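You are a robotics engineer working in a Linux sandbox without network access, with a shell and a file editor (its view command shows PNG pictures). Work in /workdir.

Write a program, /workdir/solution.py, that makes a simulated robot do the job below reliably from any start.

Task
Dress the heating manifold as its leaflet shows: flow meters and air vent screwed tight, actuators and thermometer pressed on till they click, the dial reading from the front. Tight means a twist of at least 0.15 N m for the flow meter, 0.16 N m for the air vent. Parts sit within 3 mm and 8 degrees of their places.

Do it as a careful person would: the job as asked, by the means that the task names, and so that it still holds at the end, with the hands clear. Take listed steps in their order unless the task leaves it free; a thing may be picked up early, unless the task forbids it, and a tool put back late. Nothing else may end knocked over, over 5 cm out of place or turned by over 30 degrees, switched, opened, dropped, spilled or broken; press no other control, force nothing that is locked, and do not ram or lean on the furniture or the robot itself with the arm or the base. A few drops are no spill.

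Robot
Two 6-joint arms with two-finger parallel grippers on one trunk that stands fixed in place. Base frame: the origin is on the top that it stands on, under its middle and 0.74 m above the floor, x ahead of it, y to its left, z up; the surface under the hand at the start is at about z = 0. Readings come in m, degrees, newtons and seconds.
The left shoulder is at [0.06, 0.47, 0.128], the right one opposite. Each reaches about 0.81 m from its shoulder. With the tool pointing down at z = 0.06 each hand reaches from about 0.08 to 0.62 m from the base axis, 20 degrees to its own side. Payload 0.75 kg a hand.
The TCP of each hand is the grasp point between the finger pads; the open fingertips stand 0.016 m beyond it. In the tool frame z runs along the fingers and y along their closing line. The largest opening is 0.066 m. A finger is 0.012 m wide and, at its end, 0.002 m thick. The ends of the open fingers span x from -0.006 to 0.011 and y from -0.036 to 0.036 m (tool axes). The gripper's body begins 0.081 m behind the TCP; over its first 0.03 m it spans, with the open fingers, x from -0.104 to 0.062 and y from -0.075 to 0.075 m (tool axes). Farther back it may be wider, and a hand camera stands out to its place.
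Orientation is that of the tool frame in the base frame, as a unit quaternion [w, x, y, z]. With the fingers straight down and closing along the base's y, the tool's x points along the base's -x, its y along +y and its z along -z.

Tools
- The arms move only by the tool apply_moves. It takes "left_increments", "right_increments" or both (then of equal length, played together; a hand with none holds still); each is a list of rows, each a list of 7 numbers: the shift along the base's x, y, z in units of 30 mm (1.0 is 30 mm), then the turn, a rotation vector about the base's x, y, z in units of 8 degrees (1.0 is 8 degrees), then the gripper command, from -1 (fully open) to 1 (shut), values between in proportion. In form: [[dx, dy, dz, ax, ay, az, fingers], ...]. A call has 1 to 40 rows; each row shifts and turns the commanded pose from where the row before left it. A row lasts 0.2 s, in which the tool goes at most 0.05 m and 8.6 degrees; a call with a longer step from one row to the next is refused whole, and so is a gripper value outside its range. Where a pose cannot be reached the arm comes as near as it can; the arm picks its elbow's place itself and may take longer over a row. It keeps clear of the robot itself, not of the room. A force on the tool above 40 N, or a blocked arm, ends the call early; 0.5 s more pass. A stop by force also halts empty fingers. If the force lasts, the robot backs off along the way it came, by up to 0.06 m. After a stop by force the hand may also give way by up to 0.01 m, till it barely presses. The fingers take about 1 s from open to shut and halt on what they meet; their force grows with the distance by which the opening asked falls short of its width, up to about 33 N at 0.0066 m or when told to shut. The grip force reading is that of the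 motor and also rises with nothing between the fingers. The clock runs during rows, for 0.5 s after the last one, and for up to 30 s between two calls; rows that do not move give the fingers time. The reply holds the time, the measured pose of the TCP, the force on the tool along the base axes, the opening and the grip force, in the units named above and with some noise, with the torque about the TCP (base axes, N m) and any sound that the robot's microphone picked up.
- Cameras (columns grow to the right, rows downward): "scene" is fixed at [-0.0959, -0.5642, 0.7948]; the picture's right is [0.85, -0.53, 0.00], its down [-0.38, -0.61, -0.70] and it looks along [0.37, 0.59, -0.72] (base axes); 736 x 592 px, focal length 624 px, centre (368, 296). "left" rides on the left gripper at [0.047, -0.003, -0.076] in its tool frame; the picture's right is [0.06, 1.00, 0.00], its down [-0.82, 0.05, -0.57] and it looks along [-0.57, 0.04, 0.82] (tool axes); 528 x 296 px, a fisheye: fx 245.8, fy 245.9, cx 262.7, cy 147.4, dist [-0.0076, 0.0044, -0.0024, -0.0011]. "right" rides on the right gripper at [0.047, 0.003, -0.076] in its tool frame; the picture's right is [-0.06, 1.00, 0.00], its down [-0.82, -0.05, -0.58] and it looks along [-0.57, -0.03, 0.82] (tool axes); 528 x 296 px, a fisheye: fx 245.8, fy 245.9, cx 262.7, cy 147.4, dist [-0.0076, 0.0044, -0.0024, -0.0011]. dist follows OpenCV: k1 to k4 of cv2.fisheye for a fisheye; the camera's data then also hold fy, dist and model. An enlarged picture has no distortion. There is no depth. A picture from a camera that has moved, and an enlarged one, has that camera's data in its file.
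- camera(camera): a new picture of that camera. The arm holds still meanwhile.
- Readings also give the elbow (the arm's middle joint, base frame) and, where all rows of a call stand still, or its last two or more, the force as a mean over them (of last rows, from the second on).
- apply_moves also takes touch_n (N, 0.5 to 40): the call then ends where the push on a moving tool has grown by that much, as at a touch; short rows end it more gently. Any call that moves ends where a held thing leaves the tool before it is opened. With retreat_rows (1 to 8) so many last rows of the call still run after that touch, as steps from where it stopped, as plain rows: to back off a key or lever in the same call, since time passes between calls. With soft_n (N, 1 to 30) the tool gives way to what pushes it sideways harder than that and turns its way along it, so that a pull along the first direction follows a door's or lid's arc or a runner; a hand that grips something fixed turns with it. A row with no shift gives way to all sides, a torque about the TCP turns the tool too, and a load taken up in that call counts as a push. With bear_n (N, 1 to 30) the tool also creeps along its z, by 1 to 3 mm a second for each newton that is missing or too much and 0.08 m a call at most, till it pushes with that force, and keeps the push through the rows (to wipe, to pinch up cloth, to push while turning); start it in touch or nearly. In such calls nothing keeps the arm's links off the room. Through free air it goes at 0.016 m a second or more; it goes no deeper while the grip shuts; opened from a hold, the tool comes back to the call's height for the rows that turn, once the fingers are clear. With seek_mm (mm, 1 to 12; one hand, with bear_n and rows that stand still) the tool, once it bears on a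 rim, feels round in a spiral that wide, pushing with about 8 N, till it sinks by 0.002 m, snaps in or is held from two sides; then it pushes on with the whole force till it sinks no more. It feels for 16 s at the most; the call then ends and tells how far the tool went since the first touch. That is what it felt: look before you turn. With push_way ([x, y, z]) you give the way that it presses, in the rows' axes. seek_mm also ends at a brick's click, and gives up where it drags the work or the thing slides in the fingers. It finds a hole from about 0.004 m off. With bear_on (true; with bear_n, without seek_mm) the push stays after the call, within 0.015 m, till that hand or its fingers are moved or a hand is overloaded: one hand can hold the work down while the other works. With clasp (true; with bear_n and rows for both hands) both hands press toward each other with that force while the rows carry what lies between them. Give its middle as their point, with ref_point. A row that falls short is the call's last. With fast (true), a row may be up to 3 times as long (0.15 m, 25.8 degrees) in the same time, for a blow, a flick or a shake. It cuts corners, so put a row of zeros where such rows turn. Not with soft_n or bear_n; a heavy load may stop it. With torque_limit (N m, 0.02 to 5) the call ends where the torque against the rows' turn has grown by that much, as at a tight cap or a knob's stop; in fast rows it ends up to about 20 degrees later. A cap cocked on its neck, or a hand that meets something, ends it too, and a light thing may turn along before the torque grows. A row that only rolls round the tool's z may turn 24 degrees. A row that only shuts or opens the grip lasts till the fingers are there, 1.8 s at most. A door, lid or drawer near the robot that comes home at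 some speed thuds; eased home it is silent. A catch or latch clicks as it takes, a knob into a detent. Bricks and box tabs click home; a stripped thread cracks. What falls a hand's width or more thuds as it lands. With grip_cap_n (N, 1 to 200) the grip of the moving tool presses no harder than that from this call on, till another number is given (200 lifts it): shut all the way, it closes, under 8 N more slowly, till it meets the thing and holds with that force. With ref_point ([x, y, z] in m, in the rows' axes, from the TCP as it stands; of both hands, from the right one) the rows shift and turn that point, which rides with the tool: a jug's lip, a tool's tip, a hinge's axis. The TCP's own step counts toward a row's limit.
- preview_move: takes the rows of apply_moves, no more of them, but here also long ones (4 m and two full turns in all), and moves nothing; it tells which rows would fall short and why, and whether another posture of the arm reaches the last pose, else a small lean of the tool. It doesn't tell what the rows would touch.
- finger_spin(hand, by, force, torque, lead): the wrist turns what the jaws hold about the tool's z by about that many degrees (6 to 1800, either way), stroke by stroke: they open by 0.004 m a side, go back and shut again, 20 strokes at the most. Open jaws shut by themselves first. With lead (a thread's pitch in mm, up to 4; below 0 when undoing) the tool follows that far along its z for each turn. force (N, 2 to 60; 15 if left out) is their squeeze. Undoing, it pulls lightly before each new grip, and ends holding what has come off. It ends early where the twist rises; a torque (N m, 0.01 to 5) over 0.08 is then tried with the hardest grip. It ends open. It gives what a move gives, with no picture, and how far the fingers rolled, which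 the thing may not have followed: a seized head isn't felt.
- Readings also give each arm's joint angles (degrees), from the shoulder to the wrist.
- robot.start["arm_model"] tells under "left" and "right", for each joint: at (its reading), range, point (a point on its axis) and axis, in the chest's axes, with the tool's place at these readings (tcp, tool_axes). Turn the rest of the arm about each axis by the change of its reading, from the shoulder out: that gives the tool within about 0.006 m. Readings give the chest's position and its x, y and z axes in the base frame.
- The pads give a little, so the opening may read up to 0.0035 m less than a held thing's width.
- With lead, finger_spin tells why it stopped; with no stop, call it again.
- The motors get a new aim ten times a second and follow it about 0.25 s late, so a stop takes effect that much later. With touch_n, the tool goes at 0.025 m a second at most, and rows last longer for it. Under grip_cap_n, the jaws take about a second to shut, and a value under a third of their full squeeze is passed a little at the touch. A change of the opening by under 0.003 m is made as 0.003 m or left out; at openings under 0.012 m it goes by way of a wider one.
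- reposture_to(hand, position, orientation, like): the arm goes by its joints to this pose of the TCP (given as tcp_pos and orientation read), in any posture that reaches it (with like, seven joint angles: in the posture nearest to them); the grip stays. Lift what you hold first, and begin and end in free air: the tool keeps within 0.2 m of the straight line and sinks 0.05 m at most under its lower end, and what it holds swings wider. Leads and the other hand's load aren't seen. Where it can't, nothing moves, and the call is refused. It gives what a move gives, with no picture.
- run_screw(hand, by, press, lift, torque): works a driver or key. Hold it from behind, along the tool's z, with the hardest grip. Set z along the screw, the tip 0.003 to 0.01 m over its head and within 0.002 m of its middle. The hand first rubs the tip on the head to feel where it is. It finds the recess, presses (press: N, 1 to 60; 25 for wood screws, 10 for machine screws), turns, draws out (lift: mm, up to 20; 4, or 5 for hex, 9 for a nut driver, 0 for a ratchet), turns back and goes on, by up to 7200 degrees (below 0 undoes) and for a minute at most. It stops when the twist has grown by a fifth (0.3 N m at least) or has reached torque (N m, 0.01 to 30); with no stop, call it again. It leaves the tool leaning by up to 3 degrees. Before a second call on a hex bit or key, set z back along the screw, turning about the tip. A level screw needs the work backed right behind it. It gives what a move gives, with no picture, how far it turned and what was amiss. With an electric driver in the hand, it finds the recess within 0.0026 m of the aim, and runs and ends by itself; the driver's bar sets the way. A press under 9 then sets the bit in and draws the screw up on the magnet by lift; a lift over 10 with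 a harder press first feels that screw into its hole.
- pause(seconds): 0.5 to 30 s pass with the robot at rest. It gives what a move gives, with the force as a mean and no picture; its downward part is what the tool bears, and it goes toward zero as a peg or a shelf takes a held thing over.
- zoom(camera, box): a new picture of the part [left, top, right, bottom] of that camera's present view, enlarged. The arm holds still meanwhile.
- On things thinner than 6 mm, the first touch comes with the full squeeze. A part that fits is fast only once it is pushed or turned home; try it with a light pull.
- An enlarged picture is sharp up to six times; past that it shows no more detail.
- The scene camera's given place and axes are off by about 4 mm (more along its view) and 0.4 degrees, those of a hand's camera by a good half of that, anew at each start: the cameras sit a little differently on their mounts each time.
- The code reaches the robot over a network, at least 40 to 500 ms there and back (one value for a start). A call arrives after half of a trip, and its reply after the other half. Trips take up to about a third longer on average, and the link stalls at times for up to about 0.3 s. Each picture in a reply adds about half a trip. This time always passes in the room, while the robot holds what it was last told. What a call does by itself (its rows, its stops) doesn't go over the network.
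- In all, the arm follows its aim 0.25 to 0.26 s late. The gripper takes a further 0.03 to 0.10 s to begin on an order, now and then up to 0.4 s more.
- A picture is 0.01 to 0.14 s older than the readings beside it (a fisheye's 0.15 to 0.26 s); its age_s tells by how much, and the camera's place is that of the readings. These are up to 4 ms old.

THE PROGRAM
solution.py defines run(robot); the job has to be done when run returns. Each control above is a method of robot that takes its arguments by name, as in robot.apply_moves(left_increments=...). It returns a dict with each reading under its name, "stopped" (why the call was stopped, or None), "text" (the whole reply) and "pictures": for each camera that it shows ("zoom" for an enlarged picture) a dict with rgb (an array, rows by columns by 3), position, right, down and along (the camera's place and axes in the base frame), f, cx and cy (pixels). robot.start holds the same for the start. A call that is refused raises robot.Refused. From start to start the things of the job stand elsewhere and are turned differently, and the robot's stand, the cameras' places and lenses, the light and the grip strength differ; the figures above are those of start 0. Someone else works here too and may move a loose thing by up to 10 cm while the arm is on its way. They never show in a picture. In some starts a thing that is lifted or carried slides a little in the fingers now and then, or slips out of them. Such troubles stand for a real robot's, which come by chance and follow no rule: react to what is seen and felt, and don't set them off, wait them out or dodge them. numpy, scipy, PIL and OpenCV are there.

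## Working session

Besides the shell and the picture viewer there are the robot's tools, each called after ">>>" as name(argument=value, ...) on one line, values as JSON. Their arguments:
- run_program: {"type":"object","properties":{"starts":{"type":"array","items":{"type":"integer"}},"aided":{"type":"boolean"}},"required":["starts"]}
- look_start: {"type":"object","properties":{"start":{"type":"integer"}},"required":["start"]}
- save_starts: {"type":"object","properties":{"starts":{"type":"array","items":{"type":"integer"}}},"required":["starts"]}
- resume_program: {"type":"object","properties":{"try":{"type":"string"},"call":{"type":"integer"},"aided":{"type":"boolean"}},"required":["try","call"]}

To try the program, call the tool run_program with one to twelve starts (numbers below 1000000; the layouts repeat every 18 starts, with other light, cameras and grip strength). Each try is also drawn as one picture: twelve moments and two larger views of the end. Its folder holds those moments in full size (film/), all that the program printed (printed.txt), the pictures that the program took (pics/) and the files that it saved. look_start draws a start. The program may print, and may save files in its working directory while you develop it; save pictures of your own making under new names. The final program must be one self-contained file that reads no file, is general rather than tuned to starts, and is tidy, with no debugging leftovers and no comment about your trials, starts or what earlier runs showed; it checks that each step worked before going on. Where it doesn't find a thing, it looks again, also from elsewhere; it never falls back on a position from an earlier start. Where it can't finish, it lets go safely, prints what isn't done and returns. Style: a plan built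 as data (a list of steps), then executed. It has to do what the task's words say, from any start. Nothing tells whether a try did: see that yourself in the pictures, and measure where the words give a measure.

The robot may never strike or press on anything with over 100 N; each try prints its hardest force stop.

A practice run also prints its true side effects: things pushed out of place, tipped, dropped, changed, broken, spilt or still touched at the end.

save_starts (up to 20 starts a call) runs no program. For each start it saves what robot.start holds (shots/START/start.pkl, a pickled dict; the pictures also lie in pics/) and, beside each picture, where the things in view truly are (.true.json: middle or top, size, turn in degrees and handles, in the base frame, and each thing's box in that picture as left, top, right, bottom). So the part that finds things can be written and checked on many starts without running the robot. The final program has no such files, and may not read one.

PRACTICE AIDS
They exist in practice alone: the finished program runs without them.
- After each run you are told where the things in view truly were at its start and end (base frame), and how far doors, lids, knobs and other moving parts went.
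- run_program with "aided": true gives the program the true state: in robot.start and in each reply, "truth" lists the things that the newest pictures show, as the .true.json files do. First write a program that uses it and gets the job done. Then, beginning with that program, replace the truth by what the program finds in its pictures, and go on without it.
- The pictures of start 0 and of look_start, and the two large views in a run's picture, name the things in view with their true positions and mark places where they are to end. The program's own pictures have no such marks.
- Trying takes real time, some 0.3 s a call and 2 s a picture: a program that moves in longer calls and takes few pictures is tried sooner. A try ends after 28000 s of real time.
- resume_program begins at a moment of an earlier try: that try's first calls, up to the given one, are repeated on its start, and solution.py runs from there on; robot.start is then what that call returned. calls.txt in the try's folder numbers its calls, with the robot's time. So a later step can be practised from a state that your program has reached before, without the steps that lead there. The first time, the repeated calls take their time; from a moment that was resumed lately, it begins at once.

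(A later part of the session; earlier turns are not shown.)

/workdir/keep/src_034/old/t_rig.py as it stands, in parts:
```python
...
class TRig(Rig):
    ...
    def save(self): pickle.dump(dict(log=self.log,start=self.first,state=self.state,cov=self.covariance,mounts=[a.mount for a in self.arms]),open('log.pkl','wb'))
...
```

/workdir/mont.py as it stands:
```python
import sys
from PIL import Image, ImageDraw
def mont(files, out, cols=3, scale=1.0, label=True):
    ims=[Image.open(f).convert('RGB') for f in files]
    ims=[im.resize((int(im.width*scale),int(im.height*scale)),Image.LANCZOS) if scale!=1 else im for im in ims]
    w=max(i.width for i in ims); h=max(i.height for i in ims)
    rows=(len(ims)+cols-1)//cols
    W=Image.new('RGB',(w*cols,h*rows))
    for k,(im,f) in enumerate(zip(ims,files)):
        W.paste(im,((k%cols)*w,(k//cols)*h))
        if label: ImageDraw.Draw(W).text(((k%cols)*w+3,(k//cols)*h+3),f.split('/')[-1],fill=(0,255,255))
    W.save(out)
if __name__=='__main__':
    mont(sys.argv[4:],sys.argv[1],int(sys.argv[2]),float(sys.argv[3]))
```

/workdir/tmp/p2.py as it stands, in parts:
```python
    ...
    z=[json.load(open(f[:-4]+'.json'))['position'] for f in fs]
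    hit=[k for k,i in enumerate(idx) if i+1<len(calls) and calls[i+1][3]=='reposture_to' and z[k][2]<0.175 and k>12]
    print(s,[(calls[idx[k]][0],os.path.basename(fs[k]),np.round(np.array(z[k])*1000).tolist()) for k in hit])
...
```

```bash
cd /workdir && export OMP_NUM_THREADS=1 && sed -i 's/z\[k\]\[2\]<0.175 and k>12/z[k][2]<0.175 and z[k][1]>0.1 and k>12/' tmp/p2.py && python3 tmp/p2.py | head -5 && python3 - <<'E'
from PIL import Image
S=(108,110,111,114,118,119,120,121,123,124,125,133)
import glob
W=Image.new('RGB',(4*400,3*320))
for k,s in enumerate(S):
    fs=sorted(glob.glob(f'/workdir/runs/034_start{s}/film/*.png')); fs=[f for f in fs if 'end' not in f] or fs
    im=Image.open(fs[-1]).convert('RGB'); W.paste(im.resize((400,320),Image.LANCZOS),(k%4*400,k//4*320))
print(fs[-3:]); W.save('/workdir/tmp/e.png')
E
```

```text
108 [('442', '490_zoom.png', [339.0, 239.0, 156.0])]
110 [('374', '418_zoom.png', [330.0, 300.0, 153.0])]
114 [('359', '406_zoom.png', [241.0, 306.0, 126.0])]
120 [('317', '361_zoom.png', [182.0, 128.0, 113.0])]
123 [('331', '373_zoom.png', [203.0, 229.0, 132.0])]
['/workdir/runs/034_start133/film/09_1045s.png', '/workdir/runs/034_start133/film/10_1167s.png', '/workdir/runs/034_start133/film/11_1339s.png']
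```

View /workdir/tmp/o.png

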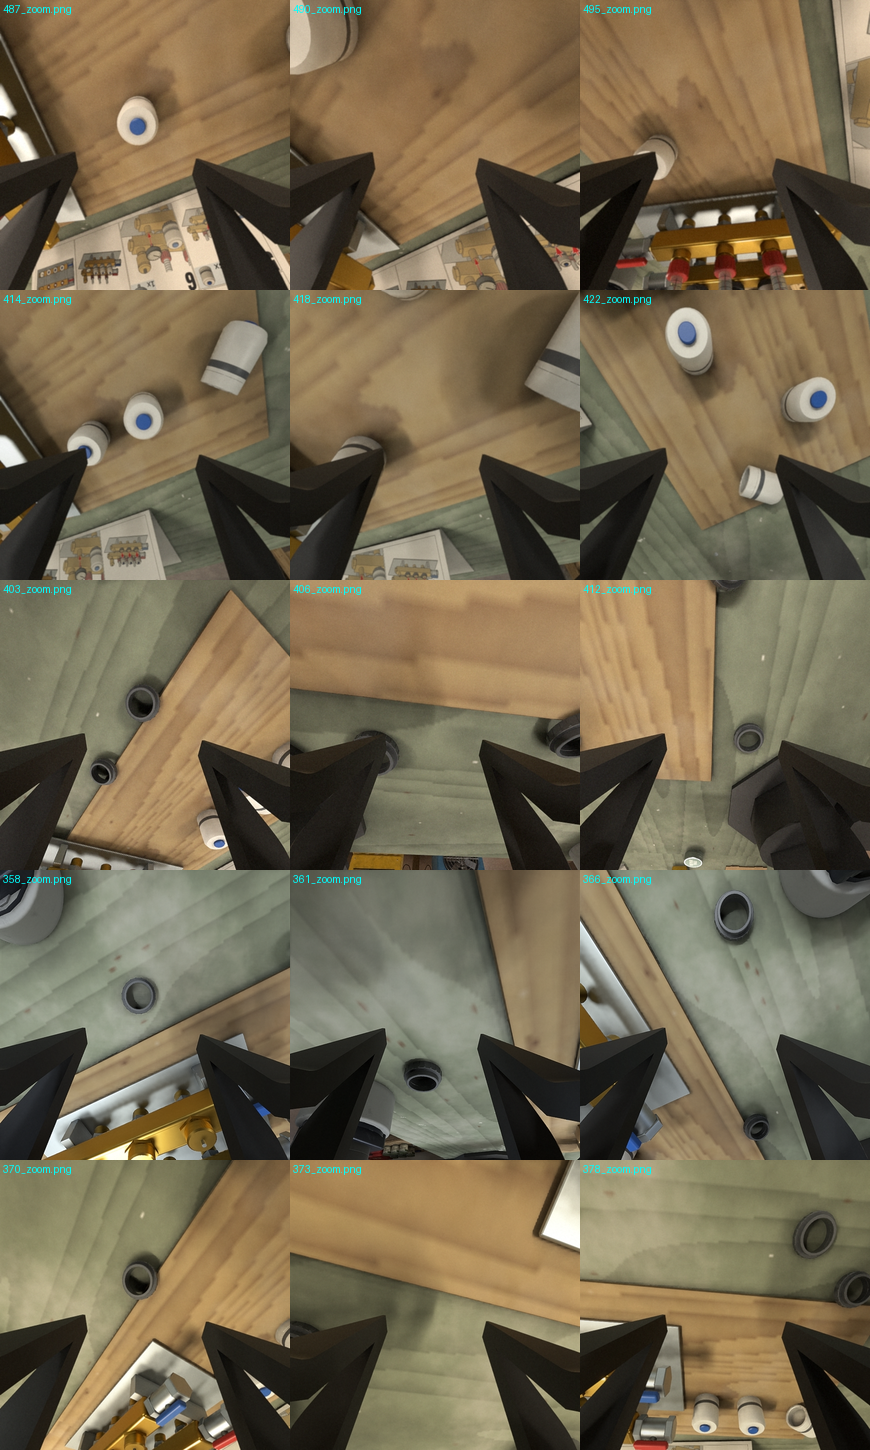

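View /workdir/tmp/e.png

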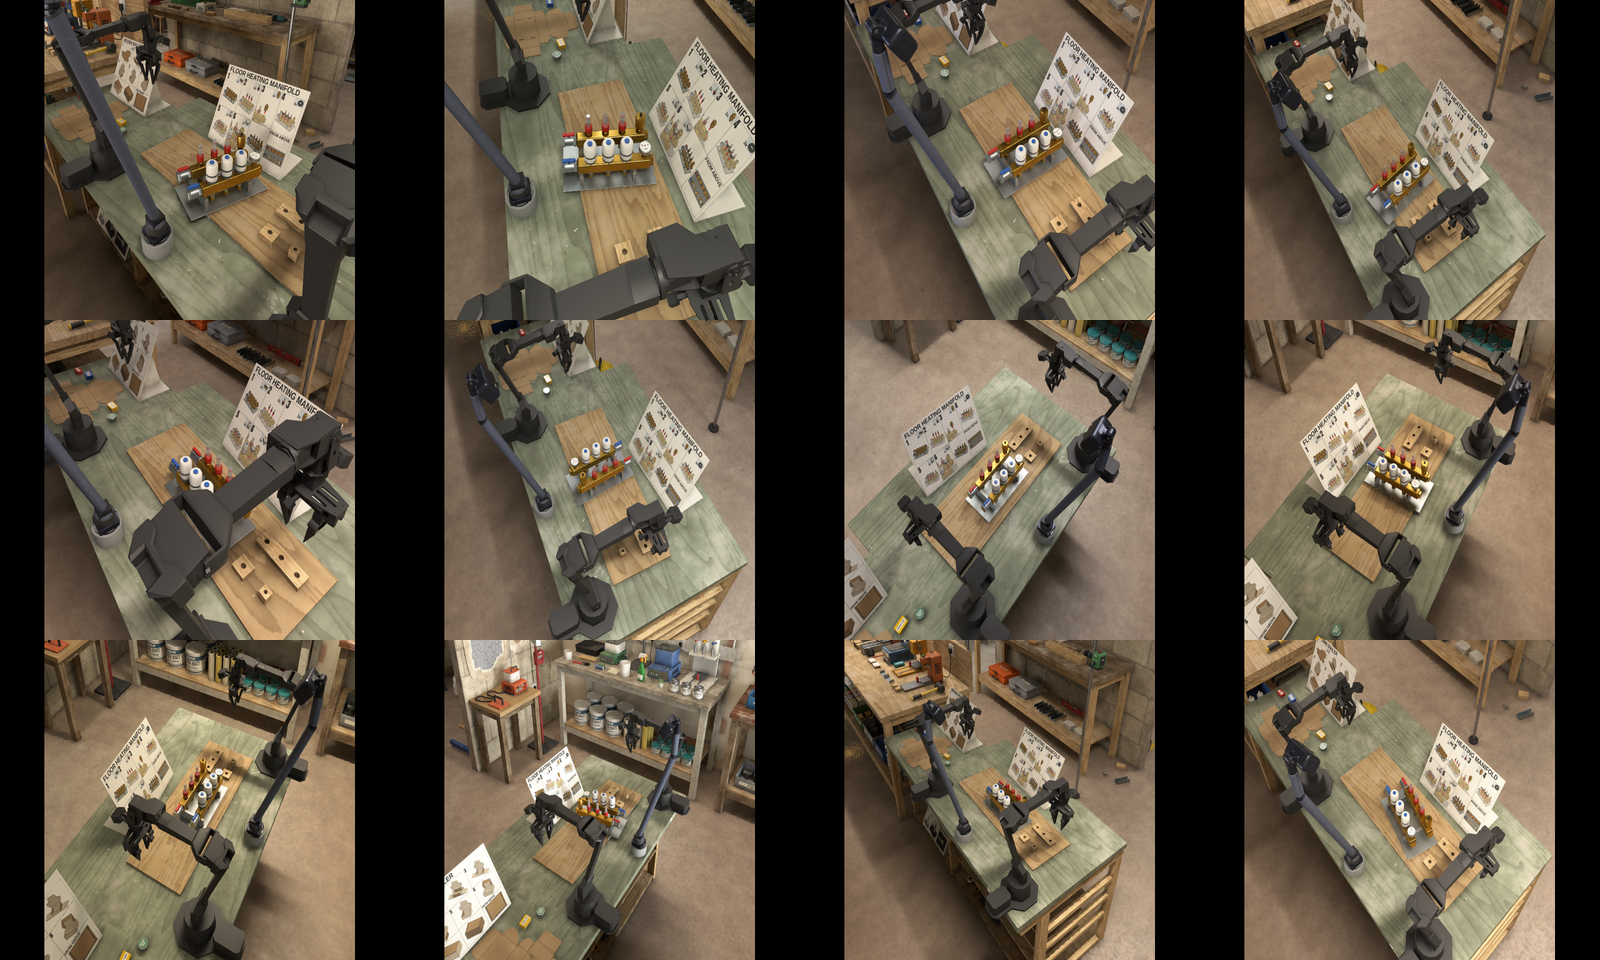

